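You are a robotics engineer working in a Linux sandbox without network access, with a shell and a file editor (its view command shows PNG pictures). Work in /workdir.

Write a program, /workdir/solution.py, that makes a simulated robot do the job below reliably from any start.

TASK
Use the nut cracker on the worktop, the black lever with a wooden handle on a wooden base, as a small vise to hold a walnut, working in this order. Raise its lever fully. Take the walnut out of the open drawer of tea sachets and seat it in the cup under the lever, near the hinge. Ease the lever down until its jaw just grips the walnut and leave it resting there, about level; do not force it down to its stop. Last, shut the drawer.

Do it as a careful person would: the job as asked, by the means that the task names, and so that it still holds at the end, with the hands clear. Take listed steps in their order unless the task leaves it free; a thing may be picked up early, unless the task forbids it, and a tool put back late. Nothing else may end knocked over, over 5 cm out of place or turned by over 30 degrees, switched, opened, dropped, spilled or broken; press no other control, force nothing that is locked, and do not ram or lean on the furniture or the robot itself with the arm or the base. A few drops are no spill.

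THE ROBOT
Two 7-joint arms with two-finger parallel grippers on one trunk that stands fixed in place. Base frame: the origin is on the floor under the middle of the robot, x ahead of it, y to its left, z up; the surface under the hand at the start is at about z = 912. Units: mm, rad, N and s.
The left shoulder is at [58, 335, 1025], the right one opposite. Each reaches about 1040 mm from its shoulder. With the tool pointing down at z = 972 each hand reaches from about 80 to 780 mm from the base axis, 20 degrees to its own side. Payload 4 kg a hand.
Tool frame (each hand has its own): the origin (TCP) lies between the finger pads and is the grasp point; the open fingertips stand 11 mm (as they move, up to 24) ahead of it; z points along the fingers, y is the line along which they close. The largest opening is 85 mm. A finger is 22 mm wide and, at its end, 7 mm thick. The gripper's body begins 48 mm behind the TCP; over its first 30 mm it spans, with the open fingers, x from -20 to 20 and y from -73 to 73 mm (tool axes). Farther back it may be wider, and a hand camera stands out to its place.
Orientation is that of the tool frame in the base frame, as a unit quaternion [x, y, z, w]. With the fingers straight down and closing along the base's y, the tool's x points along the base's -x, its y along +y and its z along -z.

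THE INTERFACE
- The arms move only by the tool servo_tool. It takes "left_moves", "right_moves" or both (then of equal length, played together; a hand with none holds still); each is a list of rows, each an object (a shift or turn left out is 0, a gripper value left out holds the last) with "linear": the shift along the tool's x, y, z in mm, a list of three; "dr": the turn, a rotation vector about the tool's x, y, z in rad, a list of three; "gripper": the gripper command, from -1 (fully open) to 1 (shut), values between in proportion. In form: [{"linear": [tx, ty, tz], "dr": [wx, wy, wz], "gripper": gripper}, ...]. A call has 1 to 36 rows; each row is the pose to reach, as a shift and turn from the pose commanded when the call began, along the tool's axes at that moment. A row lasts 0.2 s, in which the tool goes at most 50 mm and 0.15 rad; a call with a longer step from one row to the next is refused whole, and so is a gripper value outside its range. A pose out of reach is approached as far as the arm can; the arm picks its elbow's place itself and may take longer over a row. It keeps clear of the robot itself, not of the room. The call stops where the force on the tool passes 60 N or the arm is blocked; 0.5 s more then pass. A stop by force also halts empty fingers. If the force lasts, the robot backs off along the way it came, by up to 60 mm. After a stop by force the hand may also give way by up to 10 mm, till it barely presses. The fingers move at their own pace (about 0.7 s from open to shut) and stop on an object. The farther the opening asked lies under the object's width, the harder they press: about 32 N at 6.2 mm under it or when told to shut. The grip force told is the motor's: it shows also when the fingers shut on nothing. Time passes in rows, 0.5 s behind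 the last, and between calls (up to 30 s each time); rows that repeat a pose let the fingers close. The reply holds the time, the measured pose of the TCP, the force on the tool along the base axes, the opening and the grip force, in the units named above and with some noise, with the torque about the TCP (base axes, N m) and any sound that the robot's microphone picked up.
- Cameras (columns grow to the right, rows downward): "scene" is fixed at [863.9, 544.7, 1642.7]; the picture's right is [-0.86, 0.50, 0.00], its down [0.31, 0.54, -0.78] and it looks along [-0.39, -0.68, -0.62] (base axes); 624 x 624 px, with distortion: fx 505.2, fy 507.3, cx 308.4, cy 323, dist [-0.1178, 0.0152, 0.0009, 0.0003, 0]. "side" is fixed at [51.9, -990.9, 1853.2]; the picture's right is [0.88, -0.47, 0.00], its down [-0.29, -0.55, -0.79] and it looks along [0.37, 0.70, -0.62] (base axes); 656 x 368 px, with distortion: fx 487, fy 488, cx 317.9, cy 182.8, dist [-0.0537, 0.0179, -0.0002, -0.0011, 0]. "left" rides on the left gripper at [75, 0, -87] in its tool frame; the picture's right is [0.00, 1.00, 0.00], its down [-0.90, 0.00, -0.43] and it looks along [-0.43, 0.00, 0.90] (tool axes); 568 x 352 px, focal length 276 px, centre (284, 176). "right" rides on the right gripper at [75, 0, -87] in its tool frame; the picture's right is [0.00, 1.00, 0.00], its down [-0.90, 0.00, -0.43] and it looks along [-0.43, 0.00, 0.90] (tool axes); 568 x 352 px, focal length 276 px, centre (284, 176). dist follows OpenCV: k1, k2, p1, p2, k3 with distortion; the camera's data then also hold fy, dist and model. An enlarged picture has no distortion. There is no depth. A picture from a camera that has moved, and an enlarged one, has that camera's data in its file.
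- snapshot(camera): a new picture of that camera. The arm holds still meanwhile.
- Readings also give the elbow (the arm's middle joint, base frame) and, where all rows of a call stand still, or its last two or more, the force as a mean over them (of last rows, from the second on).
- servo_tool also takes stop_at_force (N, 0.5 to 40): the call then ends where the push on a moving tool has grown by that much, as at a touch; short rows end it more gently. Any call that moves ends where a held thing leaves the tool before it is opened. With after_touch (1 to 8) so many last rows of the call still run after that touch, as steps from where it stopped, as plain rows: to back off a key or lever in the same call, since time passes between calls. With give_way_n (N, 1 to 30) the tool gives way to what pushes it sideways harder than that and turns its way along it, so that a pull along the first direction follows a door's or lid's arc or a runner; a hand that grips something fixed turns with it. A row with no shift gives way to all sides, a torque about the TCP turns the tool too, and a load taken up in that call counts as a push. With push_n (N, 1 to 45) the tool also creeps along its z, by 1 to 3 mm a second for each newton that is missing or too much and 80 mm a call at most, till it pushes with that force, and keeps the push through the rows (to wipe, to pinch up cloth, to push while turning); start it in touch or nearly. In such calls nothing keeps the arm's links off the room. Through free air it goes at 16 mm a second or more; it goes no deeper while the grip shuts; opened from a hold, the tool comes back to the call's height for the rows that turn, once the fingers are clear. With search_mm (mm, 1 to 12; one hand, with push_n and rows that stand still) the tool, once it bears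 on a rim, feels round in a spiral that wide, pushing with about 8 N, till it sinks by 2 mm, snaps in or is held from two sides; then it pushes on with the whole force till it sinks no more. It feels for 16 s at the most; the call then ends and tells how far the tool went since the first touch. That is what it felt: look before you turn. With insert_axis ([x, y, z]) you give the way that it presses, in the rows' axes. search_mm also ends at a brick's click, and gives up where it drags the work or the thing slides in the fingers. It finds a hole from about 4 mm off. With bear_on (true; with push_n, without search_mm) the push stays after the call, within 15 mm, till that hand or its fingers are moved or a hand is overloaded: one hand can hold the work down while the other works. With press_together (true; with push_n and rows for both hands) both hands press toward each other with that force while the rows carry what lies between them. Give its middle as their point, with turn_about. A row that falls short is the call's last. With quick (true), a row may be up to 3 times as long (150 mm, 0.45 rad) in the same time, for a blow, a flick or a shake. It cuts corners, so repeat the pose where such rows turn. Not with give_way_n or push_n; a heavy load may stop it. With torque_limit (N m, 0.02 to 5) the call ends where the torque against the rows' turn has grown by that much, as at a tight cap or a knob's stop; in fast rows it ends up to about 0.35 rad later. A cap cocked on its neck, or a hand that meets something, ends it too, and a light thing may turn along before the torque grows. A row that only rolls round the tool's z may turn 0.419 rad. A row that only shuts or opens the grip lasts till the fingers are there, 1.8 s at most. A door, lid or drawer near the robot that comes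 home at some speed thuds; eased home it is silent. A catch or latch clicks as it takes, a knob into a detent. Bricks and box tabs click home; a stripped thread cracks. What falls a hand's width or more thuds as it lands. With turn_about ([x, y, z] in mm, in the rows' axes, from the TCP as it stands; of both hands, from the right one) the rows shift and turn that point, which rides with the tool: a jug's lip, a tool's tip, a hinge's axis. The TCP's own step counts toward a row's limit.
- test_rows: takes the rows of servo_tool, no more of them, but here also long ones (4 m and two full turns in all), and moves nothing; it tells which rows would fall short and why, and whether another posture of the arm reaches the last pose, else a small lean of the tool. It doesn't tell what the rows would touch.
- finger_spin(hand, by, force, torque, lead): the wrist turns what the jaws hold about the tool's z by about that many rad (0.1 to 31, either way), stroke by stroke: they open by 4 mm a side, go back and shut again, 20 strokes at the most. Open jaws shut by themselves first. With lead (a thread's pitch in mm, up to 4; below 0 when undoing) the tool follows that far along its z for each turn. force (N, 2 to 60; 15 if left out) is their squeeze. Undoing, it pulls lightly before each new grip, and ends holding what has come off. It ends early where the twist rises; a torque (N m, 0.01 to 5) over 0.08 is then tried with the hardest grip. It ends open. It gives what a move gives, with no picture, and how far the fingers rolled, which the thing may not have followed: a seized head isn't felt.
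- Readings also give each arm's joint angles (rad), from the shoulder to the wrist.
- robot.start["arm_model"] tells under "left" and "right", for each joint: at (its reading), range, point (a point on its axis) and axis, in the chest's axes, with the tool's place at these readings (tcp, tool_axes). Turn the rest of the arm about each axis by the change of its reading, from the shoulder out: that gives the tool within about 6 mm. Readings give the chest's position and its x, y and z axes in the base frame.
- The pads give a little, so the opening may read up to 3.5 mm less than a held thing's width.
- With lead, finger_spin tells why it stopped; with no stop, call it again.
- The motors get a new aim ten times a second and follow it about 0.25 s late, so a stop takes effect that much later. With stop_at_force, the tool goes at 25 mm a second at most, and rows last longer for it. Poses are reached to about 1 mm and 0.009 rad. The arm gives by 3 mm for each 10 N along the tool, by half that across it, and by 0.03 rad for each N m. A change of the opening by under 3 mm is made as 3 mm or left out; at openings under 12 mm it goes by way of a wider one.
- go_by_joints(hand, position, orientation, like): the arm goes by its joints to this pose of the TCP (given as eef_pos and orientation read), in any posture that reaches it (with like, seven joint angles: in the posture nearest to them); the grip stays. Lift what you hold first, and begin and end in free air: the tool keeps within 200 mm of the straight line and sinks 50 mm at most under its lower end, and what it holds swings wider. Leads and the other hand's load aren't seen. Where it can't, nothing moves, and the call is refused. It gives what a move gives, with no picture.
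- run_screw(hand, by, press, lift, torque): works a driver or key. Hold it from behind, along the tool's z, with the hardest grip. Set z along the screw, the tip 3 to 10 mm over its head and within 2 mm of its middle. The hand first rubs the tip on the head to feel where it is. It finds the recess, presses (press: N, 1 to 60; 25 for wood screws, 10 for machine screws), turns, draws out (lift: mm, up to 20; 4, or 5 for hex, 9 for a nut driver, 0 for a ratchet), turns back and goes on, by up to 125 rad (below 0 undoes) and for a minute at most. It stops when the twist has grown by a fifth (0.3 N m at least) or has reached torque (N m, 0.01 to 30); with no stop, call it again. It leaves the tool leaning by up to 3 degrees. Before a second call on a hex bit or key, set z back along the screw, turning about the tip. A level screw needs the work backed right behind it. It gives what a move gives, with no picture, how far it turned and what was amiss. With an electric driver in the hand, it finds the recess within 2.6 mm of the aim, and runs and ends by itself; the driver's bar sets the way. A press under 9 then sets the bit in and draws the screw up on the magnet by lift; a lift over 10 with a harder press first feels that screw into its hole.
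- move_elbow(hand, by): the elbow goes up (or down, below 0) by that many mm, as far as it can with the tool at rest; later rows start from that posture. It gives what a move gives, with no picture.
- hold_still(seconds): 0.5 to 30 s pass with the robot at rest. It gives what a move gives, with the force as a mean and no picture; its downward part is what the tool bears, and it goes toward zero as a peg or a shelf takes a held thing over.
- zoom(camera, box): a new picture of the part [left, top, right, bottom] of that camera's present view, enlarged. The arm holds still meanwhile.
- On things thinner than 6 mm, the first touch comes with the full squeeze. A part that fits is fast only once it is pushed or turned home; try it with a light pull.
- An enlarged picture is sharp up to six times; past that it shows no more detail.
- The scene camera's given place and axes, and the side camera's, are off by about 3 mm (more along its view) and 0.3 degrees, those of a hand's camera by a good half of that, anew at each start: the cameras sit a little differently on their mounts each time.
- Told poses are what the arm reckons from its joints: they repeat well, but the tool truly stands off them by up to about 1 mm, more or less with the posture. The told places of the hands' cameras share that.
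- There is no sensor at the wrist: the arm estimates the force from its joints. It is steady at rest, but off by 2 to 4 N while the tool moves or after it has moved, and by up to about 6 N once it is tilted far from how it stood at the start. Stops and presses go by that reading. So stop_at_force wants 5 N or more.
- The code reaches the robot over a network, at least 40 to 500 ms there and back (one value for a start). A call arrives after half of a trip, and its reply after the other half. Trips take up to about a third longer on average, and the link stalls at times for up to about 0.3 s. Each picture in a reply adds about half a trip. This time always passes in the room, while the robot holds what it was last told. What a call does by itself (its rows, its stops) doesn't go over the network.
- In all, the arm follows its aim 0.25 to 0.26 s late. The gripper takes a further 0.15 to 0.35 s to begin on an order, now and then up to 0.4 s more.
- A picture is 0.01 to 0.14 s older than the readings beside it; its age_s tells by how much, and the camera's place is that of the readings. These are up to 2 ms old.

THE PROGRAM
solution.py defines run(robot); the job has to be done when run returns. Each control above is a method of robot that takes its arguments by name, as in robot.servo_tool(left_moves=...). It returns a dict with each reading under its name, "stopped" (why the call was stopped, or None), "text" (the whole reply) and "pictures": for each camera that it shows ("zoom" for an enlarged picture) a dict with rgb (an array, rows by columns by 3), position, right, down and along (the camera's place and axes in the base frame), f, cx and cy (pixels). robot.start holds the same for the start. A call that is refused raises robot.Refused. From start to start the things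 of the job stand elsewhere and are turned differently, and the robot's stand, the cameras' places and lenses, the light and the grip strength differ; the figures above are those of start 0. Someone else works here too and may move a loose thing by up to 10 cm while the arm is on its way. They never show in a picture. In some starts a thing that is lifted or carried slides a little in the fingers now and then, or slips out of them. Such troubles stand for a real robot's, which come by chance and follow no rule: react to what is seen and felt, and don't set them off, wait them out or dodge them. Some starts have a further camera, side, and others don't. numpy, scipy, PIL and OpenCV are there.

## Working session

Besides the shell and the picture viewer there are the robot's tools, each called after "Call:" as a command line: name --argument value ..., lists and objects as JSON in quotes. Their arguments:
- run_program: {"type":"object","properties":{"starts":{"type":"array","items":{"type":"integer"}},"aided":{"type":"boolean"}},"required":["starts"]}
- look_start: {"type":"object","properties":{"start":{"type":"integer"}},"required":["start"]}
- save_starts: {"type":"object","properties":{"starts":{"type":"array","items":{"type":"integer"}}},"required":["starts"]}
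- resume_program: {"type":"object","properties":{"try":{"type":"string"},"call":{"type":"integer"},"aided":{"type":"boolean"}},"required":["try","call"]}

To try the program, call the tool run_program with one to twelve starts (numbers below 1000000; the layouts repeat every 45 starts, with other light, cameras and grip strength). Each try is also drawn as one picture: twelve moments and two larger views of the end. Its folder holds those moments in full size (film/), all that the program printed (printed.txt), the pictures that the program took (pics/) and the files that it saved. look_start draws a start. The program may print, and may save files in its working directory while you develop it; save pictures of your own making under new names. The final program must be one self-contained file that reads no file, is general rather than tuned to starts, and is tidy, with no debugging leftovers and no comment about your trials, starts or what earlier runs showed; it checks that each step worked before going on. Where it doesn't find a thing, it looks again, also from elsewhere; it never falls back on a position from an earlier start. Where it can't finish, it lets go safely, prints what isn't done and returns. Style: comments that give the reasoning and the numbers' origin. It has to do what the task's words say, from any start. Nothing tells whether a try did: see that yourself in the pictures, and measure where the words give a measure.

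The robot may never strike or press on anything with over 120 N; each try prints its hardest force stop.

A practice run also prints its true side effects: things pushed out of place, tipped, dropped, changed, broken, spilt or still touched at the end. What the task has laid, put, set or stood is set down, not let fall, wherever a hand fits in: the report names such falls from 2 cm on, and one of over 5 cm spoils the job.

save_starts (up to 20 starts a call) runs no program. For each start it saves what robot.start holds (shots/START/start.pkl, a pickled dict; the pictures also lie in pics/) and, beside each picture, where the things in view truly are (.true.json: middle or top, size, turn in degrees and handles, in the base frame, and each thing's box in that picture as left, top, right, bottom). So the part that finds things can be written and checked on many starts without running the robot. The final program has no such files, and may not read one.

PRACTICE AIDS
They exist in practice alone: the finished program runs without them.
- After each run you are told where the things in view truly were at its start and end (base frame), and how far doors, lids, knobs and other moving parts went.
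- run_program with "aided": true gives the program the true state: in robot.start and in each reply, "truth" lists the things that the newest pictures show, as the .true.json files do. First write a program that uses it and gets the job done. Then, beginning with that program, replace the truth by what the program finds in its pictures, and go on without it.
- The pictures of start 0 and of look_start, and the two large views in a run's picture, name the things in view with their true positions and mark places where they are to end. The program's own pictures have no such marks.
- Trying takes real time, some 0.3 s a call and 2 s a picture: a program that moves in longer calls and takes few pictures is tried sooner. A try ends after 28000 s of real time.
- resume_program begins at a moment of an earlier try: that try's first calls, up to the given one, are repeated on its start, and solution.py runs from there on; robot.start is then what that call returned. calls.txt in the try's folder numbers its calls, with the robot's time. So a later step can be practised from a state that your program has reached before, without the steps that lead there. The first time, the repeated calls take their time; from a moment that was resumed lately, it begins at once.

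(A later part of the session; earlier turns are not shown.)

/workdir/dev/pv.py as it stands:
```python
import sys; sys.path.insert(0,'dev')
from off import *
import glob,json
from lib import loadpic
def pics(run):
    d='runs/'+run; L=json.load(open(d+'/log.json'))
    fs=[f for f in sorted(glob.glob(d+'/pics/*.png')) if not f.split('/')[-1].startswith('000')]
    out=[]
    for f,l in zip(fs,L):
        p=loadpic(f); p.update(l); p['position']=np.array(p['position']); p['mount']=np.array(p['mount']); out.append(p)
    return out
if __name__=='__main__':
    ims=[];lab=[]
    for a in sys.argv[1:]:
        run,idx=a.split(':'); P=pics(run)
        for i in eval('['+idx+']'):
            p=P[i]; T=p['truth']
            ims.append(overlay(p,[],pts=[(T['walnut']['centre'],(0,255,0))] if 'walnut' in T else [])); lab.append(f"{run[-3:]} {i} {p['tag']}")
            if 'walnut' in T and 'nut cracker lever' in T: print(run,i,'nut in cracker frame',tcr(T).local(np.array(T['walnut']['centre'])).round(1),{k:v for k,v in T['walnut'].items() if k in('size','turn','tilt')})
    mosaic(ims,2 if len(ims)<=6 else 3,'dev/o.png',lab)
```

Call:
run_program --starts '[107,112,117,118,119,120,121,122,123,124,125,126]'

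```text
start 107: the program ran to its end; ended at 300 s after 124 calls; force stops 0; side effects: none; picture: runs/014_start107/film.png
truly, at the start (base frame, mm): nut cracker lever middle [666.0, -383.0, 961.0], turned to -6.0 degrees (shut -6.0, open 80.0); walnut middle [687.0, 170.0, 766.0], turned -79.0 degrees; nut cracker cup top [730.0, -447.0, 935.0], turned -135.0 degrees; toaster drawer middle [705.0, 138.0, 771.0], slid to 250.0 (shut 0.0, open 340.0)
truly, at the end (base frame, mm): nut cracker lever middle [666.0, -383.0, 974.0], turned to -0.4 degrees (shut -6.0, open 80.0); walnut middle [730.0, -445.0, 951.0], turned -113.0 degrees; nut cracker cup top [731.0, -447.0, 935.0], turned -135.0 degrees; toaster drawer middle [882.0, -38.0, 771.0], slid to -0.0 (shut 0.0, open 340.0); tea sachet middle [760.0, -18.0, 749.0], turned -132.0 degrees; tea sachet middle [812.0, 33.0, 749.0], turned -135.0 degrees; tea sachet middle [861.0, 85.0, 749.0], turned -134.0 degrees
truly, parts that move: nut cracker lever turns from -6 (shut) to 80 (open) degrees: -6 at the start, -6 to 80 on the way, -0.4 at the end; toaster drawer slides from 0 (shut) to 340 (open) mm: 250 at the start, -0 to 250 on the way, -0 at the end; dishwasher cancel button slides from 0 (shut) to 2 (open) mm: -0 at the start, -0 to -0 on the way, -0 at the end; dishwasher quick button slides from 0 (shut) to 2 (open) mm: -0 at the start, -0 to -0 on the way, -0 at the end; dishwasher normal button slides from 0 (shut) to 2 (open) mm: -0 at the start, -0 to -0 on the way, -0 at the end; dishwasher start button slides from 0 (shut) to 2 (open) mm: -0 at the start, -0 to -0 on the way, -0 at the end; dishwasher heavy button slides from 0 (shut) to 2 (open) mm: -0 at the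 start, -0 to -0 on the way, -0 at the end; toaster cancel button slides from 0 (shut) to 2 (open) mm: -0 at the start, -0 to -0 on the way, -0 at the end
Done: the lever rests on the walnut at -0.5 degrees, and the drawer is shut.

start 112: the program ran to its end; ended at 349 s after 213 calls; force stops 0; side effects: none; picture: runs/014_start112/film.png
truly, at the start (base frame, mm): nut cracker lever middle [637.0, -354.0, 961.0], turned to -6.0 degrees (shut -6.0, open 80.0); walnut middle [705.0, 152.0, 766.0], turned 140.0 degrees; nut cracker cup top [701.0, -418.0, 935.0], turned -135.0 degrees; toaster drawer middle [705.0, 138.0, 771.0], slid to 250.0 (shut 0.0, open 340.0)
truly, at the end (base frame, mm): nut cracker lever middle [715.0, -433.0, 1108.0], turned to 80.0 degrees (shut -6.0, open 80.0); walnut middle [710.0, -417.0, 952.0], turned 118.0 degrees; nut cracker cup top [700.0, -419.0, 935.0], turned -135.0 degrees; toaster drawer middle [705.0, 138.0, 771.0], slid to 249.8 (shut 0.0, open 340.0); tea sachet middle [632.0, 108.0, 749.0], turned -131.0 degrees; tea sachet middle [576.0, 167.0, 749.0], turned -132.0 degrees; tea sachet middle [687.0, 159.0, 749.0], turned -133.0 degrees; tea sachet middle [627.0, 218.0, 749.0], turned -135.0 degrees; tea sachet middle [690.0, 53.0, 749.0], turned -138.0 degrees; tea sachet middle [735.0, 210.0, 749.0], turned -137.0 degrees; tea sachet middle [676.0, 269.0, 749.0], turned -134.0 degrees; tea sachet middle [742.0, 102.0, 749.0], turned -131.0 degrees; tea sachet middle [792.0, 152.0, 749.0], turned -132.0 degrees; microwave one key middle [979.0, -11.0, 1053.0], slid to -0.0 (shut 0.0, open 2.0); microwave drink key middle [979.0, -11.0, 1075.0], slid to -0.0 (shut 0.0, open 2.0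); microwave four key middle [979.0, -11.0, 1030.0], slid to -0.0 (shut 0.0, open 2.0)
truly, parts that move: nut cracker lever turns from -6 (shut) to 80 (open) degrees: -6 at the start, -6 to 80 on the way, 80 at the end; toaster drawer slides from 0 (shut) to 340 (open) mm: 250 at the start, 249.8 to 250 on the way, 249.8 at the end; dishwasher quick button slides from 0 (shut) to 2 (open) mm: -0 at the start, -0 to -0 on the way, -0 at the end; dishwasher normal button slides from 0 (shut) to 2 (open) mm: -0 at the start, -0 to -0 on the way, -0 at the end; dishwasher heavy button slides from 0 (shut) to 2 (open) mm: -0 at the start, -0 to -0 on the way, -0 at the end; dishwasher cancel button slides from 0 (shut) to 2 (open) mm: -0 at the start, -0 to -0 on the way, -0 at the end; dishwasher start button slides from 0 (shut) to 2 (open) mm: -0 at the start, -0 to -0 on the way, -0 at the end; browning dial turns from 0 (shut) to 180 (open) degrees: 90 at the start, 90 to 90 on the way, 90 at the end
Could not seat the walnut in the cup at this attempt: the fingers missed the walnut.
Could not seat the walnut in the cup at this attempt: the fingers missed the walnut.
Could not seat the walnut in the cup at this attempt: the walnut lies beside the cup's middle.
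Could not seat the walnut in the cup at this attempt: there is no room for the hand at the walnut.
Could not seat the walnut in the cup at this attempt: the fingers missed the walnut.
Not done: seat the walnut in the cup; ease the lever onto the walnut; shut the drawer.

start 117: the program ran to its end; ended at 288 s after 128 calls; force stops 0; side effects: none; picture: runs/014_start117/film.png
truly, at the start (base frame, mm): nut cracker lever middle [624.0, -207.0, 961.0], turned to -6.0 degrees (shut -6.0, open 80.0); walnut middle [694.0, 140.0, 766.0], turned 129.0 degrees; nut cracker cup top [688.0, -271.0, 935.0], turned -135.0 degrees; toaster drawer middle [705.0, 138.0, 771.0], slid to 250.0 (shut 0.0, open 340.0)
truly, at the end (base frame, mm): nut cracker lever middle [625.0, -206.0, 974.0], turned to -0.4 degrees (shut -6.0, open 80.0); walnut middle [691.0, -273.0, 951.0], turned 75.0 degrees; nut cracker cup top [689.0, -271.0, 935.0], turned -135.0 degrees; toaster drawer middle [882.0, -38.0, 771.0], slid to -0.0 (shut 0.0, open 340.0); tea sachet middle [756.0, -13.0, 749.0], turned -132.0 degrees; tea sachet middle [807.0, 38.0, 749.0], turned -135.0 degrees; tea sachet middle [856.0, 90.0, 749.0], turned -134.0 degrees; dishwasher heavy button middle [459.0, -183.0, 806.0], slid to -0.0 (shut 0.0, open 2.0); nut cracker middle [639.0, -221.0, 950.0], turned -135.0 degrees; tea sachet middle [812.0, -71.0, 749.0], turned -131.0 degrees
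truly, parts that move: nut cracker lever turns from -6 (shut) to 80 (open) degrees: -6 at the start, -6 to 80 on the way, -0.4 at the end; toaster drawer slides from 0 (shut) to 340 (open) mm: 250 at the start, -0 to 250 on the way, -0 at the end; dishwasher heavy button slides from 0 (shut) to 2 (open) mm: -0 at the start, -0 to -0 on the way, -0 at the end; dishwasher normal button slides from 0 (shut) to 2 (open) mm: -0 at the start, -0 to -0 on the way, -0 at the end; dishwasher quick button slides from 0 (shut) to 2 (open) mm: -0 at the start, -0 to -0 on the way, -0 at the end; dishwasher cancel button slides from 0 (shut) to 2 (open) mm: -0 at the start, -0 to -0 on the way, -0 at the end; browning dial turns from 0 (shut) to 180 (open) degrees: 90 at the start, 90 to 90 on the way, 90 at the end; toaster cancel button slides from 0 (shut) to 2 (open) mm: -0 at the start, -0 to -0 on the way, -0 at the end
Done: the lever rests on the walnut at -0.4 degrees, and the drawer is shut.

start 118: the program ran to its end; ended at 315 s after 140 calls; force stops 0; side effects: none; picture: runs/014_start118/film.png
truly, at the start (base frame, mm): nut cracker lever middle [657.0, -173.0, 961.0], turned to -6.0 degrees (shut -6.0, open 80.0); walnut middle [705.0, 158.0, 766.0], turned 148.0 degrees; nut cracker cup top [721.0, -238.0, 935.0], turned -135.0 degrees; toaster drawer middle [705.0, 138.0, 771.0], slid to 250.0 (shut 0.0, open 340.0); dishwasher cancel button middle [346.0, -296.0, 806.0], slid to -0.0 (shut 0.0, open 2.0); dishwasher start button middle [300.0, -342.0, 806.0], slid to -0.0 (shut 0.0, open 2.0); dishwasher quick button middle [402.0, -240.0, 806.0], slid to -0.0 (shut 0.0, open 2.0); dishwasher normal button middle [431.0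, -211.0, 806.0], slid to -0.0 (shut 0.0, open 2.0); dishwasher heavy button middle [459.0, -183.0, 806.0], slid to -0.0 (shut 0.0, open 2.0); nut cracker middle [671.0, -188.0, 950.0], turned -135.0 degrees; lemon middle [648.0, -546.0, 935.0], turned -133.0 degrees
truly, at the end (base frame, mm): nut cracker lever middle [657.0, -174.0, 974.0], turned to -0.4 degrees (shut -6.0, open 80.0); walnut middle [721.0, -238.0, 951.0], turned 115.0 degrees; nut cracker cup top [722.0, -238.0, 935.0], turned -135.0 degrees; toaster drawer middle [882.0, -38.0, 771.0], slid to -0.0 (shut 0.0, open 340.0); tea sachet middle [758.0, -15.0, 749.0], turned -132.0 degrees; tea sachet middle [809.0, 35.0, 749.0], turned -135.0 degrees; nut cracker middle [672.0, -189.0, 950.0], turned -135.0 degrees; tea sachet middle [860.0, 85.0, 749.0], turned -134.0 degrees; tea sachet middle [814.0, -74.0, 749.0], turned -131.0 degrees
truly, parts that move: nut cracker lever turns from -6 (shut) to 80 (open) degrees: -6 at the start, -6 to 80 on the way, -0.4 at the end; toaster drawer slides from 0 (shut) to 340 (open) mm: 250 at the start, -0 to 250 on the way, -0 at the end; dishwasher cancel button slides from 0 (shut) to 2 (open) mm: -0 at the start, -0 to -0 on the way, -0 at the end; dishwasher start button slides from 0 (shut) to 2 (open) mm: -0 at the start, -0 to -0 on the way, -0 at the end; dishwasher quick button slides from 0 (shut) to 2 (open) mm: -0 at the start, -0 to -0 on the way, -0 at the end; dishwasher normal button slides from 0 (shut) to 2 (open) mm: -0 at the start, -0 to -0 on the way, -0 at the end; dishwasher heavy button slides from 0 (shut) to 2 (open) mm: -0 at the start, -0 to -0 on the way, -0 at the end; browning dial turns from 0 (shut) to 180 (open) degrees: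 90 at the start, 90 to 90 on the way, 90 at the end
Done: the lever rests on the walnut at -0.4 degrees, and the drawer is shut.

start 119: the program ran to its end; ended at 293 s after 129 calls; force stops 0; side effects: none; picture: runs/014_start119/film.png
truly, at the start (base frame, mm): nut cracker lever middle [609.0, -292.0, 961.0], turned to -6.0 degrees (shut -6.0, open 80.0); walnut middle [719.0, 144.0, 766.0], turned -107.0 degrees; nut cracker cup top [673.0, -356.0, 935.0], turned -135.0 degrees; toaster drawer middle [705.0, 68.0, 771.0], slid to 250.0 (shut 0.0, open 340.0); tea sachet middle [576.0, 96.0, 749.0], turned -132.0 degrees; tea sachet middle [627.0, 147.0, 749.0], turned -135.0 degrees; tea sachet middle [676.0, 199.0, 749.0], turned -134.0 degrees; tea sachet middle [632.0, 38.0, 749.0], turned -131.0 degrees
truly, at the end (base frame, mm): nut cracker lever middle [608.0, -292.0, 974.0], turned to -0.4 degrees (shut -6.0, open 80.0); walnut middle [672.0, -355.0, 951.0], turned -172.0 degrees; nut cracker cup top [673.0, -356.0, 935.0], turned -135.0 degrees; toaster drawer middle [882.0, -109.0, 771.0], slid to -0.0 (shut 0.0, open 340.0); tea sachet middle [755.0, -83.0, 749.0], turned -132.0 degrees; tea sachet middle [806.0, -32.0, 749.0], turned -135.0 degrees; tea sachet middle [855.0, 20.0, 749.0], turned -134.0 degrees; dishwasher heavy button middle [459.0, -254.0, 806.0], slid to -0.0 (shut 0.0, open 2.0); tea sachet middle [811.0, -141.0, 749.0], turned -131.0 degrees; nut cracker middle [623.0, -306.0, 950.0], turned -135.0 degrees
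truly, parts that move: nut cracker lever turns from -6 (shut) to 80 (open) degrees: -6 at the start, -6 to 80 on the way, -0.4 at the end; toaster drawer slides from 0 (shut) to 340 (open) mm: 250 at the start, -0 to 250 on the way, -0 at the end; dishwasher heavy button slides from 0 (shut) to 2 (open) mm: -0 at the start, -0 to -0 on the way, -0 at the end; dishwasher normal button slides from 0 (shut) to 2 (open) mm: -0 at the start, -0 to -0 on the way, -0 at the end; dishwasher quick button slides from 0 (shut) to 2 (open) mm: -0 at the start, -0 to -0 on the way, -0 at the end; dishwasher cancel button slides from 0 (shut) to 2 (open) mm: -0 at the start, -0 to -0 on the way, -0 at the end; browning dial turns from 0 (shut) to 180 (open) degrees: 90 at the start, 90 to 90 on the way, 90 at the end; toaster cancel button slides from 0 (shut) to 2 (open) mm: -0 at the start, -0 to -0 on the way, -0 at the end
Done: the lever rests on the walnut at -0.7 degrees, and the drawer is shut.

start 120: the program ran to its end; ended at 352 s after 152 calls; force stops 0; side effects: none; picture: runs/014_start120/film.png
truly, at the start (base frame, mm): nut cracker lever middle [520.0, -311.0, 961.0], turned to -6.0 degrees (shut -6.0, open 80.0); walnut middle [682.0, 180.0, 766.0], turned 155.0 degrees; nut cracker cup top [584.0, -375.0, 935.0], turned -135.0 degrees; toaster drawer middle [705.0, 138.0, 771.0], slid to 250.0 (shut 0.0, open 340.0); nut cracker middle [534.0, -325.0, 950.0], turned -135.0 degrees
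truly, at the end (base frame, mm): nut cracker lever middle [521.0, -314.0, 974.0], turned to -0.4 degrees (shut -6.0, open 80.0); walnut middle [584.0, -380.0, 951.0], turned 116.0 degrees; nut cracker cup top [586.0, -378.0, 935.0], turned -135.0 degrees; toaster drawer middle [882.0, -38.0, 771.0], slid to -0.0 (shut 0.0, open 340.0); tea sachet middle [760.0, -17.0, 749.0], turned -132.0 degrees; tea sachet middle [810.0, 34.0, 749.0], turned -135.0 degrees; tea sachet middle [859.0, 86.0, 749.0], turned -134.0 degrees; dishwasher heavy button middle [459.0, -183.0, 806.0], slid to -0.0 (shut 0.0, open 2.0); tea sachet middle [816.0, -75.0, 749.0], turned -131.0 degrees; dishwasher normal button middle [431.0, -211.0, 806.0], slid to -0.0 (shut 0.0, open 2.0)
truly, parts that move: nut cracker lever turns from -6 (shut) to 80 (open) degrees: -6 at the start, -6 to 80 on the way, -0.4 at the end; toaster drawer slides from 0 (shut) to 340 (open) mm: 250 at the start, -0 to 250 on the way, -0 at the end; dishwasher quick button slides from 0 (shut) to 2 (open) mm: -0 at the start, -0 to -0 on the way, -0 at the end; dishwasher normal button slides from 0 (shut) to 2 (open) mm: -0 at the start, -0 to -0 on the way, -0 at the end; dishwasher cancel button slides from 0 (shut) to 2 (open) mm: -0 at the start, -0 to -0 on the way, -0 at the end; dishwasher heavy button slides from 0 (shut) to 2 (open) mm: -0 at the start, -0 to -0 on the way, -0 at the end; dishwasher start button slides from 0 (shut) to 2 (open) mm: -0 at the start, -0 to -0 on the way, -0 at the end; browning dial turns from 0 (shut) to 180 (open) degrees: 90 at the start, 90 to 90 on the way, 90 at the end
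Could not raise the lever at this attempt: the lever did not come up.
Done: the lever rests on the walnut at -0.9 degrees, and the drawer is shut.

start 121: the program ran to its end; ended at 291 s after 139 calls; force stops 0; side effects: none; picture: runs/014_start121/film.png
truly, at the start (base frame, mm): nut cracker lever middle [595.0, -236.0, 961.0], turned to -6.0 degrees (shut -6.0, open 80.0); walnut middle [767.0, 185.0, 765.0], turned 65.0 degrees; nut cracker cup top [659.0, -300.0, 935.0], turned -135.0 degrees; toaster drawer middle [705.0, 138.0, 771.0], slid to 250.0 (shut 0.0, open 340.0)
truly, at the end (base frame, mm): nut cracker lever middle [597.0, -237.0, 961.0], turned to -6.0 degrees (shut -6.0, open 80.0); walnut middle [767.0, 185.0, 765.0], turned 65.0 degrees; nut cracker cup top [661.0, -301.0, 935.0], turned -135.0 degrees; toaster drawer middle [705.0, 138.0, 771.0], slid to 250.0 (shut 0.0, open 340.0); lemon middle [586.0, -608.0, 935.0], turned -133.0 degrees; nut cracker middle [611.0, -251.0, 950.0], turned -135.0 degrees; dishwasher cancel button middle [346.0, -296.0, 806.0], slid to -0.0 (shut 0.0, open 2.0); dishwasher start button middle [300.0, -342.0, 806.0], slid to -0.0 (shut 0.0, open 2.0); dishwasher quick button middle [402.0, -240.0, 806.0], slid to -0.0 (shut 0.0, open 2.0); dishwasher normal button middle [431.0, -211.0, 806.0], slid to -0.0 (shut 0.0, open 2.0); plate easel middle [830.0, -446.0, 1346.0], turned -165.0 degrees; dishwasher heavy button middle [459.0, -183.0, 806.0], slid to -0.0 (shut 0.0, open 2.0); painted plate middle [826.0, -430.0, 1374.0], turned -165.0 degrees
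truly, parts that move: nut cracker lever turns from -6 (shut) to 80 (open) degrees: -6 at the start, -6 to 22 on the way, -6 at the end; toaster drawer slides from 0 (shut) to 340 (open) mm: 250 at the start, 250 to 250 on the way, 250 at the end; dishwasher normal button slides from 0 (shut) to 2 (open) mm: -0 at the start, -0 to -0 on the way, -0 at the end; dishwasher quick button slides from 0 (shut) to 2 (open) mm: -0 at the start, -0 to -0 on the way, -0 at the end; dishwasher heavy button slides from 0 (shut) to 2 (open) mm: -0 at the start, -0 to -0 on the way, -0 at the end; dishwasher cancel button slides from 0 (shut) to 2 (open) mm: -0 at the start, -0 to -0 on the way, -0 at the end; dishwasher start button slides from 0 (shut) to 2 (open) mm: -0 at the start, -0 to -0 on the way, -0 at the end; browning dial turns from 0 (shut) to 180 (open) degrees: 90 at the start, 90 to 90 on the way, 90 at the end
Could not raise the lever at this attempt: the lever did not come up.
Could not raise the lever at this attempt: the lever did not come up.
Could not raise the lever at this attempt: the lever did not come up.
Could not raise the lever at this attempt: the lever did not come up.
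Could not raise the lever at this attempt: the lever did not come up.
Not done: raise the lever; seat the walnut in the cup; ease the lever onto the walnut; shut the drawer.

start 122: the program ran to its end; ended at 297 s after 126 calls; force stops 0; side effects: none; picture: runs/014_start122/film.png
truly, at the start (base frame, mm): nut cracker lever middle [624.0, -207.0, 961.0], turned to -6.0 degrees (shut -6.0, open 80.0); walnut middle [680.0, 185.0, 766.0], turned 166.0 degrees; nut cracker cup top [688.0, -271.0, 935.0], turned -135.0 degrees; toaster drawer middle [705.0, 138.0, 771.0], slid to 250.0 (shut 0.0, open 340.0)
truly, at the end (base frame, mm): nut cracker lever middle [625.0, -207.0, 979.0], turned to 1.7 degrees (shut -6.0, open 80.0); walnut middle [693.0, -276.0, 952.0], turned 102.0 degrees; nut cracker cup top [689.0, -271.0, 935.0], turned -135.0 degrees; toaster drawer middle [882.0, -38.0, 771.0], slid to -0.0 (shut 0.0, open 340.0); tea sachet middle [761.0, -18.0, 749.0], turned -132.0 degrees; tea sachet middle [812.0, 33.0, 749.0], turned -135.0 degrees; tea sachet middle [861.0, 85.0, 749.0], turned -134.0 degrees; nut cracker middle [639.0, -222.0, 950.0], turned -135.0 degrees
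truly, parts that move: nut cracker lever turns from -6 (shut) to 80 (open) degrees: -6 at the start, -6 to 80 on the way, 1.7 at the end; toaster drawer slides from 0 (shut) to 340 (open) mm: 250 at the start, -0 to 250 on the way, -0 at the end; dishwasher heavy button slides from 0 (shut) to 2 (open) mm: -0 at the start, -0 to -0 on the way, -0 at the end; dishwasher normal button slides from 0 (shut) to 2 (open) mm: -0 at the start, -0 to -0 on the way, -0 at the end; dishwasher quick button slides from 0 (shut) to 2 (open) mm: -0 at the start, -0 to -0 on the way, -0 at the end; dishwasher cancel button slides from 0 (shut) to 2 (open) mm: -0 at the start, -0 to -0 on the way, -0 at the end; browning dial turns from 0 (shut) to 180 (open) degrees: 90 at the start, 90 to 90 on the way, 90 at the end; toaster cancel button slides from 0 (shut) to 2 (open) mm: -0 at the start, -0 to -0 on the way, -0 at the end
Done: the lever rests on the walnut at 1.7 degrees, and the drawer is shut.

start 123: the program ran to its end; ended at 280 s after 124 calls; force stops 0; side effects: none; picture: runs/014_start123/film.png
truly, at the start (base frame, mm): nut cracker lever middle [626.0, -343.0, 961.0], turned to -6.0 degrees (shut -6.0, open 80.0); walnut middle [740.0, 218.0, 766.0], turned -106.0 degrees; nut cracker cup top [690.0, -407.0, 935.0], turned -135.0 degrees; toaster drawer middle [705.0, 138.0, 771.0], slid to 250.0 (shut 0.0, open 340.0)
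truly, at the end (base frame, mm): nut cracker lever middle [627.0, -344.0, 974.0], turned to -0.4 degrees (shut -6.0, open 80.0); walnut middle [691.0, -408.0, 951.0], turned 159.0 degrees; nut cracker cup top [692.0, -408.0, 935.0], turned -135.0 degrees; toaster drawer middle [882.0, -38.0, 771.0], slid to -0.0 (shut 0.0, open 340.0); tea sachet middle [767.0, -24.0, 749.0], turned -132.0 degrees; tea sachet middle [818.0, 27.0, 749.0], turned -135.0 degrees; tea sachet middle [867.0, 79.0, 749.0], turned -134.0 degrees
truly, parts that move: nut cracker lever turns from -6 (shut) to 80 (open) degrees: -6 at the start, -6 to 80 on the way, -0.4 at the end; toaster drawer slides from 0 (shut) to 340 (open) mm: 250 at the start, -0 to 250 on the way, -0 at the end; dishwasher normal button slides from 0 (shut) to 2 (open) mm: -0 at the start, -0 to -0 on the way, -0 at the end; dishwasher quick button slides from 0 (shut) to 2 (open) mm: -0 at the start, -0 to -0 on the way, -0 at the end; dishwasher heavy button slides from 0 (shut) to 2 (open) mm: -0 at the start, -0 to -0 on the way, -0 at the end; dishwasher cancel button slides from 0 (shut) to 2 (open) mm: -0 at the start, -0 to -0 on the way, -0 at the end; dishwasher start button slides from 0 (shut) to 2 (open) mm: -0 at the start, -0 to -0 on the way, -0 at the end; browning dial turns from 0 (shut) to 180 (open) degrees: 90 at the start, 90 to 90 on the way, 90 at the end
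Done: the lever rests on the walnut at -0.4 degrees, and the drawer is shut.

start 124: the program ran to its end; ended at 296 s after 139 calls; force stops 0; side effects: none; picture: runs/014_start124/film.png
truly, at the start (base frame, mm): nut cracker lever middle [524.0, -306.0, 961.0], turned to -6.0 degrees (shut -6.0, open 80.0); walnut middle [767.0, 154.0, 766.0], turned 71.0 degrees; nut cracker cup top [588.0, -371.0, 935.0], turned -135.0 degrees; toaster drawer middle [705.0, 138.0, 771.0], slid to 250.0 (shut 0.0, open 340.0); nut cracker middle [538.0, -321.0, 950.0], turned -135.0 degrees
truly, at the end (base frame, mm): nut cracker lever middle [524.0, -310.0, 961.0], turned to -6.0 degrees (shut -6.0, open 80.0); walnut middle [767.0, 154.0, 766.0], turned 71.0 degrees; nut cracker cup top [588.0, -373.0, 935.0], turned -135.0 degrees; toaster drawer middle [705.0, 138.0, 771.0], slid to 250.0 (shut 0.0, open 340.0); lemon middle [515.0, -679.0, 935.0], turned -133.0 degrees; nut cracker middle [538.0, -324.0, 950.0], turned -135.0 degrees; dishwasher quick button middle [402.0, -240.0, 806.0], slid to -0.0 (shut 0.0, open 2.0)
truly, parts that move: nut cracker lever turns from -6 (shut) to 80 (open) degrees: -6 at the start, -6 to 21.1 on the way, -6 at the end; toaster drawer slides from 0 (shut) to 340 (open) mm: 250 at the start, 250 to 250 on the way, 250 at the end; dishwasher quick button slides from 0 (shut) to 2 (open) mm: -0 at the start, -0 to -0 on the way, -0 at the end; dishwasher normal button slides from 0 (shut) to 2 (open) mm: -0 at the start, -0 to -0 on the way, -0 at the end; dishwasher heavy button slides from 0 (shut) to 2 (open) mm: -0 at the start, -0 to -0 on the way, -0 at the end; dishwasher cancel button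 slides from 0 (shut) to 2 (open) mm: -0 at the start, -0 to -0 on the way, -0 at the end; dishwasher start button slides from 0 (shut) to 2 (open) mm: -0 at the start, -0 to -0 on the way, -0 at the end; toaster cancel button slides from 0 (shut) to 2 (open) mm: -0 at the start, -0 to -0 on the way, -0 at the end
Could not raise the lever at this attempt: the lever did not come up.
Could not raise the lever at this attempt: the lever did not come up.
Could not raise the lever at this attempt: the lever did not come up.
Could not raise the lever at this attempt: the lever did not come up.
Could not raise the lever at this attempt: the lever did not come up.
Not done: raise the lever; seat the walnut in the cup; ease the lever onto the walnut; shut the drawer.

start 125: the program ran to its end; ended at 364 s after 154 calls; force stops 0; side effects: none; picture: runs/014_start125/film.png
truly, at the start (base frame, mm): nut cracker lever middle [635.0, -267.0, 961.0], turned to -6.0 degrees (shut -6.0, open 80.0); walnut middle [715.0, 138.0, 766.0], turned -152.0 degrees; nut cracker cup top [699.0, -331.0, 935.0], turned -135.0 degrees; toaster drawer middle [705.0, 68.0, 771.0], slid to 250.0 (shut 0.0, open 340.0); tea sachet middle [576.0, 96.0, 749.0], turned -132.0 degrees; tea sachet middle [627.0, 147.0, 749.0], turned -135.0 degrees; tea sachet middle [676.0, 199.0, 749.0], turned -134.0 degrees; tea sachet middle [632.0, 38.0, 749.0], turned -131.0 degrees
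truly, at the end (base frame, mm): nut cracker lever middle [635.0, -268.0, 974.0], turned to -0.4 degrees (shut -6.0, open 80.0); walnut middle [700.0, -332.0, 951.0], turned 145.0 degrees; nut cracker cup top [700.0, -332.0, 935.0], turned -135.0 degrees; toaster drawer middle [882.0, -109.0, 771.0], slid to -0.0 (shut 0.0, open 340.0); tea sachet middle [755.0, -83.0, 749.0], turned -132.0 degrees; tea sachet middle [806.0, -32.0, 749.0], turned -135.0 degrees; tea sachet middle [855.0, 20.0, 749.0], turned -134.0 degrees; nut cracker middle [650.0, -282.0, 950.0], turned -135.0 degrees; tea sachet middle [811.0, -141.0, 749.0], turned -131.0 degrees; tea sachet middle [864.0, -90.0, 749.0], turned -132.0 degrees
truly, parts that move: nut cracker lever turns from -6 (shut) to 80 (open) degrees: -6 at the start, -6 to 80 on the way, -0.4 at the end; toaster drawer slides from 0 (shut) to 340 (open) mm: 250 at the start, -0 to 250 on the way, -0 at the end; dishwasher heavy button slides from 0 (shut) to 2 (open) mm: -0 at the start, -0 to -0 on the way, -0 at the end; dishwasher normal button slides from 0 (shut) to 2 (open) mm: -0 at the start, -0 to -0 on the way, -0 at the end; dishwasher quick button slides from 0 (shut) to 2 (open) mm: -0 at the start, -0 to -0 on the way, -0 at the end; browning dial turns from 0 (shut) to 180 (open) degrees: 90 at the start, 90 to 90 on the way, 90 at the end; microwave pizza key slides from 0 (shut) to 2 (open) mm: -0 at the start, -0 to -0 on the way, -0 at the end; toaster lever slides from 0 (shut) to 62 (open) mm: -0 at the start, -0 to -0 on the way, -0 at the end
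Could not raise the lever at this attempt: the lever did not come up.
Done: the lever rests on the walnut at -0.4 degrees, and the drawer is shut.

start 126: the program ran to its end; ended at 302 s after 125 calls; force stops 0; side effects: none; picture: runs/014_start126/film.png
truly, at the start (base frame, mm): nut cracker lever middle [521.0, -310.0, 961.0], turned to -6.0 degrees (shut -6.0, open 80.0); walnut middle [739.0, 156.0, 765.0], turned 64.0 degrees; nut cracker cup top [585.0, -374.0, 935.0], turned -135.0 degrees; toaster drawer middle [705.0, 138.0, 771.0], slid to 250.0 (shut 0.0, open 340.0); nut cracker middle [535.0, -324.0, 950.0], turned -135.0 degrees
truly, at the end (base frame, mm): nut cracker lever middle [521.0, -308.0, 974.0], turned to -0.4 degrees (shut -6.0, open 80.0); walnut middle [584.0, -374.0, 951.0], turned 20.0 degrees; nut cracker cup top [585.0, -373.0, 935.0], turned -135.0 degrees; toaster drawer middle [882.0, -38.0, 771.0], slid to -0.0 (shut 0.0, open 340.0); tea sachet middle [766.0, -23.0, 749.0], turned -132.0 degrees; tea sachet middle [817.0, 28.0, 749.0], turned -135.0 degrees; tea sachet middle [866.0, 80.0, 749.0], turned -134.0 degrees
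truly, parts that move: nut cracker lever turns from -6 (shut) to 80 (open) degrees: -6 at the start, -6 to 80 on the way, -0.4 at the end; toaster drawer slides from 0 (shut) to 340 (open) mm: 250 at the start, -0 to 250 on the way, -0 at the end; dishwasher quick button slides from 0 (shut) to 2 (open) mm: -0 at the start, -0 to -0 on the way, -0 at the end; dishwasher normal button slides from 0 (shut) to 2 (open) mm: -0 at the start, -0 to -0 on the way, -0 at the end; dishwasher cancel button slides from 0 (shut) to 2 (open) mm: -0 at the start, -0 to -0 on the way, -0 at the end; dishwasher heavy button slides from 0 (shut) to 2 (open) mm: -0 at the start, -0 to -0 on the way, -0 at the end; dishwasher start button slides from 0 (shut) to 2 (open) mm: -0 at the start, -0 to -0 on the way, -0 at the end; browning dial turns from 0 (shut) to 180 (open) degrees: 90 at the start, 90 to 90 on the way, 90 at the end
Done: the lever rests on the walnut at -0.6 degrees, and the drawer is shut.
```

```bash
cd /workdir; python3 dev/sm.py 014 | cut -c1-190 | grep -v ">>>"; sed -n 14,32p runs/014_start121/out.txt | cut -c1-150; echo; grep -v "^go\|pic" runs/014_start112/out.txt | sed -n 22,100p | cut -c1-120 | sed 's/ q\[.*\]//'
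```

```text
== 014_start107 minsup 0.80 minsure 0.83 ['Done:t -0.5']
== 014_start112 minsup 0.77 minsure -0.00 ['Not d ease ']
      pic6 see_walnut<find_walnut: nut 350 612 766 sure0.72 
      pic7 see_walnut<pick_walnut: nut 350 609 766 sure0.63 
      pic8 see_walnut<pick_walnut: nut 350 614 767 sure0.61 
      pic10 see_walnut<find_walnut: nut 390 584 767 sure0.67 
      pic14 see_walnut<pick_walnut: nut 392 584 766 sure0.65 
      pic17 see_walnut<pick_walnut: nut 407 613 767 sure0.66 
      pic18 see_walnut<pick_walnut: nut 407 614 767 sure0.31 
      pic19 check_hold<bring_walnut: nut 563 302 967 sure0.46 
      pic24 see_walnut<find_walnut: nut 802 208 948 sure0.60 
      pic26 see_walnut<find_walnut: nut 802 206 949 sure0.61 
      pic28 see_walnut<find_walnut: nut 784 153 947 sure0.17 
      pic30 see_walnut<find_walnut: nut 730 267 927 sure-0.00 
      pic32 see_walnut<find_walnut: nut 590 231 945 sure0.47 
      pic34 see_walnut<find_walnut: nut 582 163 946 sure0.48 
      pic35 find_walnut<seat_walnut: locate NONE nut cracker
      pic36 see_walnut<find_walnut: nut 461 458 929 sure0.11 
      pic37 find_walnut<seat_walnut: locate NONE nut cracker
      pic38 see_walnut<find_walnut: nut 722 438 929 sure-0.00 
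      pic39 find_walnut<seat_walnut: locate NONE nut cracker
      pic40 see_walnut<find_walnut: nut 459 588 927 sure0.11 
      pic42 see_walnut<find_walnut: nut 268 611 767 sure0.71 
      pic44 see_walnut<find_walnut: nut 352 612 766 sure0.68 
      pic46 see_walnut<find_walnut: nut 269 614 767 sure0.67 
      pic47 find_walnut<seat_walnut: locate NONE nut cracker
      pic48 see_walnut<find_walnut: nut 459 591 926 sure0.10 
      pic49 find_walnut<seat_walnut: locate NONE nut cracker
      pic50 see_walnut<find_walnut: nut 461 459 928 sure0.08 
      pic51 find_walnut<seat_walnut: locate NONE nut cracker
      pic52 see_walnut<find_walnut: nut 719 429 925 sure-0.00 
      pic54 see_walnut<find_walnut: nut 590 231 945 sure0.40 
      pic56 see_walnut<find_walnut: nut 733 265 928 sure-0.00 
      pic58 see_walnut<find_walnut: nut 802 206 949 sure0.64 
      pic60 see_walnut<find_walnut: nut 583 163 946 sure0.47 
      pic62 see_walnut<find_walnut: nut 784 153 947 sure0.18 
      pic64 see_walnut<find_walnut: nut 352 612 766 sure0.69 
      pic65 see_walnut<pick_walnut: nut 351 614 767 sure0.64 
      pic66 see_walnut<pick_walnut: nut 352 615 767 sure0.58 
== 014_start117 minsup 0.79 minsure 0.72 ['Done:t -0.4']
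      pic2 confirm_cracker<lift_handle: locate NONE nut cracker
      pic9 check_hold<bring_walnut: nut 560 404 968 sure0.72 
== 014_start118 minsup 0.78 minsure 0.23 ['Done:t -0.4']
      pic11 check_hold<bring_walnut: nut 565 445 967 sure0.23 
== 014_start119 minsup 0.80 minsure 0.83 ['Done:t -0.7']
== 014_start120 minsup 0.74 minsure 0.57 ['Done:t -0.9']
      pic2 confirm_cracker<lift_handle: nut cracker 707 148 h-44.7 j-6.5 sup0.74
      pic6 confirm_cracker<lift_handle: locate NONE nut cracker
      pic12 see_walnut<pick_walnut: nut 357 609 767 sure0.75 
      pic13 check_hold<bring_walnut: nut 568 250 968 sure0.57 
== 014_start121 minsup 0.72 minsure 0.00 ['Not dalnut ']
      pic2 confirm_cracker<lift_handle: nut cracker 706 256 h-44.7 j-6.3 sup0.74
      pic10 confirm_cracker<lift_handle: nut cracker 706 257 h-44.6 j-6.2 sup0.73
      pic14 confirm_cracker<lift_handle: nut cracker 706 257 h-44.5 j-6.2 sup0.73
      pic18 confirm_cracker<lift_handle: nut cracker 704 257 h-44.4 j-6.3 sup0.72
== 014_start122 minsup 0.80 minsure 0.64 ['Done:t 1.7 ']
      pic9 check_hold<bring_walnut: nut 567 403 968 sure0.64 
== 014_start123 minsup 0.81 minsure 0.63 ['Done:t -0.4']
      pic8 see_walnut<pick_walnut: nut 368 676 767 sure0.75 
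      pic9 check_hold<bring_walnut: nut 568 307 970 sure0.63 
== 014_start124 minsup 0.73 minsure 0.00 ['Not dalnut ']
      pic2 confirm_cracker<lift_handle: nut cracker 706 153 h-45.0 j-6.1 sup0.74
      pic6 confirm_cracker<lift_handle: nut cracker 705 152 h-45.1 j-6.2 sup0.73
      pic10 confirm_cracker<lift_handle: nut cracker 705 152 h-44.9 j-6.2 sup0.75
      pic14 confirm_cracker<lift_handle: nut cracker 705 152 h-44.8 j-6.2 sup0.73
      pic18 confirm_cracker<lift_handle: nut cracker 705 152 h-44.7 j-6.2 sup0.73
== 014_start125 minsup 0.74 minsure 0.63 ['Done:t -0.4']
      pic2 confirm_cracker<lift_handle: nut cracker 757 261 h-44.6 j-6.2 sup0.74
      pic13 check_hold<bring_walnut: nut 612 371 968 sure0.63 
== 014_start126 minsup 0.85 minsure 0.71 ['Done:t -0.6']
      pic2 confirm_cracker<lift_handle: locate NONE nut cracker
      pic9 check_hold<bring_walnut: nut 560 257 966 sure0.71 
    nut cracker 721 256 h-44.6 j-6.3 sup0.90
go swing.swing t43 p[624 121 1106] F[1 1 2] w85.1 q[-0.3 0.3 0.3 1.7 -0.9 1.4 0.2]  
go swing.swing t45 p[586 155 1115] F[0 -1 -0] w85.1 q[-0.2 0.4 0.1 1.3 -0.5 1.6 -0.3]  
go swing.swing t47 p[565 188 1123] F[1 -1 1] w85.1 q[0.2 0.5 0.1 1.0 -0.1 1.7 -0.7]  
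go swing.swing t49 p[536 221 1133] F[1 -1 1] w85.1 q[0.6 0.4 0.2 1.1 0.3 1.6 -1.0]  
go swing.swing t52 p[507 254 1142] F[2 -1 -0] w85.1 q[0.8 0.3 0.0 1.4 0.8 1.4 -1.7]  
se raise_lever.lift_handle t54 p[425 254 1022] F[2 0 1] w50.5 q[1.1 0.6 0.0 1.7 1.0 1.4 -2.3]  
  pic2 snapshot lift_handle.confirm_cracker
    nut cracker 706 256 h-44.7 j-6.3 sup0.74
se raise_lever.lift_handle t57 p[470 254 957] F[2 -1 2] w50.5 q[1.0 0.7 0.1 1.8 1.1 1.2 -2.4]  
se raise_lever.lift_handle t59 p[470 254 957] F[1 -0 2] w24.1 q[1.0 0.7 0.1 1.8 1.1 1.2 -2.4]  
se raise_lever.lift_handle t62 p[490 254 1076] F[-2 -1 -0] w24.1 q[0.6 0.4 -0.1 1.5 0.6 1.3 -1.6]  
se raise_lever.lift_handle t64 p[491 255 1076] F[1 1 -0] w50.5 q[0.6 0.4 -0.1 1.5 0.6 1.3 -1.6]  
se raise_lever.lift_handle t65 p[459 154 1113] F[-0 2 -0] w50.5 q[0.6 0.1 -0.1 1.7 0.6 1.3 -1.6]  
go swing.swing t69 p[504 138 1114] F[0 -1 -1] w50.5 q[0.3 0.2 0.1 1.4 0.0 1.5 -0.9]  
go swing.swing t71 p[549 121 1114] F[-0 -0 2] w50.5 q[0.1 0.3 0.4 1.4 -0.4 1.6 -0.3]  
go swing.swing t73 p[595 104 1115] F[-0 0 2] w50.5 q[-0.4 0.2 0.2 1.7 -0.8 1.4 0.1]  
go swing.swing t76 p[640 88 1116] F[-2 2 1] w50.5 q[-0.7 0.1 0.1 2.1 -1.4 1.0 0.6]  
se raise_lever.see_cracker t78 p[640 88 1116] F[-2 2 1] w85.1 q[-0.7 0.1 0.1 2.1 -1.4 1.0 0.6]  

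    nut 350 612 766 sure0.72 
    nut 350 609 766 sure0.63 
    nut 350 614 767 sure0.61 
>>> Could not seat the walnut in the cup at this attempt: the fingers missed the walnut.
se let_go t118 p[348 605 782] F[0 0 -1] w50.5  
se let_go t122 p[335 550 1062] F[0 1 -3] w50.5  
se find_walnut.see_drawer t125 p[346 560 989] F[-0 1 -0] w85.1  
    drawer 443 596 h-45.3 j245.3 sup0.88
    nut 390 584 767 sure0.67 
se find_walnut.see_drawer t133 p[312 509 954] F[1 -0 -2] w85.1  
    drawer 442 596 h-45.2 j249.5 sup0.95
    nut 386 580 767 sure0.80 
    nut 391 583 767 sure0.80 
    nut 392 584 766 sure0.65 
>>> Could not seat the walnut in the cup at this attempt: the fingers missed the walnut.
se let_go t144 p[389 580 784] F[1 -0 -0] w50.5  
se let_go t148 p[359 544 1061] F[0 1 -2] w50.5  
se find_walnut.see_drawer t154 p[312 510 954] F[-0 1 -1] w85.1  
    drawer 443 597 h-45.2 j249.8 sup0.94
    nut 407 613 768 sure0.88 
    nut 407 613 767 sure0.66 
    nut 407 614 767 sure0.31 
se bring_walnut.carry t169 p[554 563 972] F[1 -0 -1] w32.0  
se bring_walnut.carry t172 p[553 307 982] F[-0 -1 -1] w32.0  
    nut 563 302 967 sure0.46 
se bring_walnut.carry t175 p[703 198 996] F[-0 -2 0] w32.0  
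    nut cracker 836 199 h-45.0 j80.0 sup0.91
se set_in_cup.carry t177 p[782 200 988] F[1 -3 0] w32.0  
se set_in_cup.carry t178 p[782 198 980] F[1 -1 1] w32.0  
se set_in_cup.carry t182 p[782 200 967] F[0 -2 3] w32.0  
se seat_walnut.set_in_cup t184 p[781 201 967] F[-2 -2 4] w35.6  
se seat_walnut.set_in_cup t185 p[781 201 967] F[0 -2 1] w38.3  
se seat_walnut.set_in_cup t186 p[781 201 967] F[0 -2 1] w41.6  
se seat_walnut.set_in_cup t188 p[781 201 967] F[0 -2 1] w45.5  
se seat_walnut.set_in_cup t190 p[739 200 1033] F[1 -0 -1] w45.5  
    nut cracker 837 199 h-46.1 j80.0 sup0.77
    nut 801 207 950 sure0.76 
>>> Could not seat the walnut in the cup at this attempt: the walnut lies beside the cup's middle.
se let_go t192 p[740 200 1032] F[1 -0 -1] w50.5  
se let_go t194 p[676 200 1098] F[1 -0 -0] w50.5  
se seat_walnut.find_walnut t197 p[662 177 1126] F[-0 -2 -1] w85.1  
    nut cracker 836 199 h-45.1 j80.0 sup0.86
    nut 802 208 948 sure0.60 
se seat_walnut.find_walnut t202 p[640 195 1123] F[2 -1 -1] w85.1  
    nut cracker 837 199 h-45.2 j80.0 sup0.90
    nut 802 206 949 sure0.61 
se seat_walnut.find_walnut t207 p[636 28 1123] F[1 -1 -0] w85.1  
    nut cracker 837 199 h-45.2 j80.0 sup0.87
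    nut 784 153 947 sure0.17 
se seat_walnut.find_walnut t216 p[644 308 1125] F[1 -1 -0] w85.1  
    nut cracker 836 198 h-45.1 j80.0 sup1.00
    nut 730 267 927 sure-0.00 
se seat_walnut.find_walnut t220 p[506 177 1123] F[1 0 -2] w85.1  
    nut cracker 835 199 h-45.1 j80.0 sup0.95
    nut 590 231 945 sure0.47 
se seat_walnut.find_walnut t225 p[491 9 1122] F[1 -0 -1] w85.1  
    nut cracker 837 198 h-45.3 j80.0 sup1.00
    nut 582 163 946 sure0.48 
se seat_walnut.find_walnut t232 p[513 349 1123] F[0 0 -1] w85.1  
    locate NONE nut cracker
    nut 461 458 929 sure0.11 
se seat_walnut.find_walnut t238 p[600 376 1138] F[-1 -1 -1] w85.1  
    locate NONE nut cracker
    nut 722 438 929 sure-0.00 
se seat_walnut.find_walnut t242 p[482 414 1131] F[-0 0 -2] w85.1  
    locate NONE nut cracker
    nut 459 588 927 sure0.11 
se find_walnut.see_drawer t251 p[312 509 954] F[2 0 -1] w85.1  
    drawer 443 596 h-45.2 j249.8 sup0.94
    nut 268 611 767 sure0.71 
>>> Could not seat the walnut in the cup at this attempt: there is no room for the hand at the walnut.
se let_go t253 p[312 509 954] F[2 0 -1] w85.1  
se let_go t256 p[275 451 1063] F[0 -0 -2] w85.1  
se find_walnut.see_drawer t261 p[346 561 989] F[-0 -1 -2] w85.1  
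    drawer 443 596 h-45.1 j250.6 sup0.87
    nut 352 612 766 sure0.68 
se find_walnut.see_drawer t269 p[312 509 953] F[1 0 -2] w85.1  
    drawer 443 596 h-45.2 j249.8 sup0.95
    nut 269 614 767 sure0.67 
```

```bash
cd /workdir; python3 dev/pv.py 014_start112:6,7,10,12,13,24; for d in runs/014*; do echo -n "$d "; grep "nut cracker [0-9]" $d/out.txt | awk '{printf "%s ",$6}'; echo; done
```

```text
runs/014_start107 j-6.0 j-6.0 j-6.0 j23.4 j80.1 j80.1 j80.1 j80.1 j23.4 j23.4 j-0.5 
runs/014_start112 j-6.0 j-6.3 j-6.4 j23.4 j80.0 j80.0 j80.0 j80.0 j80.0 j80.0 j80.0 j80.0 j80.0 j80.0 j80.0 j80.0 j80.0 j80.0 
runs/014_start117 j-6.0 j-6.1 j23.0 j80.0 j80.0 j80.0 j80.0 j-0.2 j-0.2 j-0.2 j-0.4 
runs/014_start118 j-6.0 j-6.2 j-6.2 j22.3 j79.7 j79.7 j79.7 j79.7 j-0.2 j-0.4 j-0.4 j-0.4 
runs/014_start119 j-6.0 j-6.3 j-6.2 j22.7 j79.8 j79.8 j79.8 j79.8 j-0.4 j-0.4 j-0.4 j-0.7 
runs/014_start120 j-6.0 j-6.5 j-6.5 j-6.4 j-6.5 j-6.5 j23.0 j80.0 j80.0 j80.0 j80.0 j-0.6 j-0.7 j-0.7 j-0.9 
runs/014_start121 j-6.0 j-6.3 j-6.3 j-6.2 j-6.3 j-6.2 j-6.2 j-6.2 j-6.3 j-6.2 j-6.2 j-6.3 j-6.3 j-6.2 j-6.2 j-6.3 j-6.2 j-6.3 j-6.3 j-6.3 j-6.3 
runs/014_start122 j-6.0 j-6.0 j-5.9 j22.9 j80.0 j80.0 j80.0 j80.0 j4.0 j4.0 j1.7 
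runs/014_start123 j-6.0 j-6.0 j-6.0 j23.1 j79.9 j79.9 j79.9 j79.9 j23.6 j23.6 j-0.4 
runs/014_start124 j-6.0 j-6.1 j-6.1 j-6.1 j-6.1 j-6.2 j-6.2 j-6.0 j-6.2 j-6.2 j-6.2 j-6.0 j-6.1 j-6.2 j-6.2 j-6.1 j-6.1 j-6.2 j-6.2 j-6.1 j-6.2 
runs/014_start125 j-6.0 j-6.2 j-6.2 j-6.1 j-6.1 j-6.1 j-6.1 j22.3 j79.9 j79.9 j79.9 j79.9 j-0.1 j-0.2 j-0.3 j-0.4 
runs/014_start126 j-6.0 j-6.1 j23.3 j80.2 j80.2 j80.3 j80.2 j23.2 j23.2 j-0.6 
```

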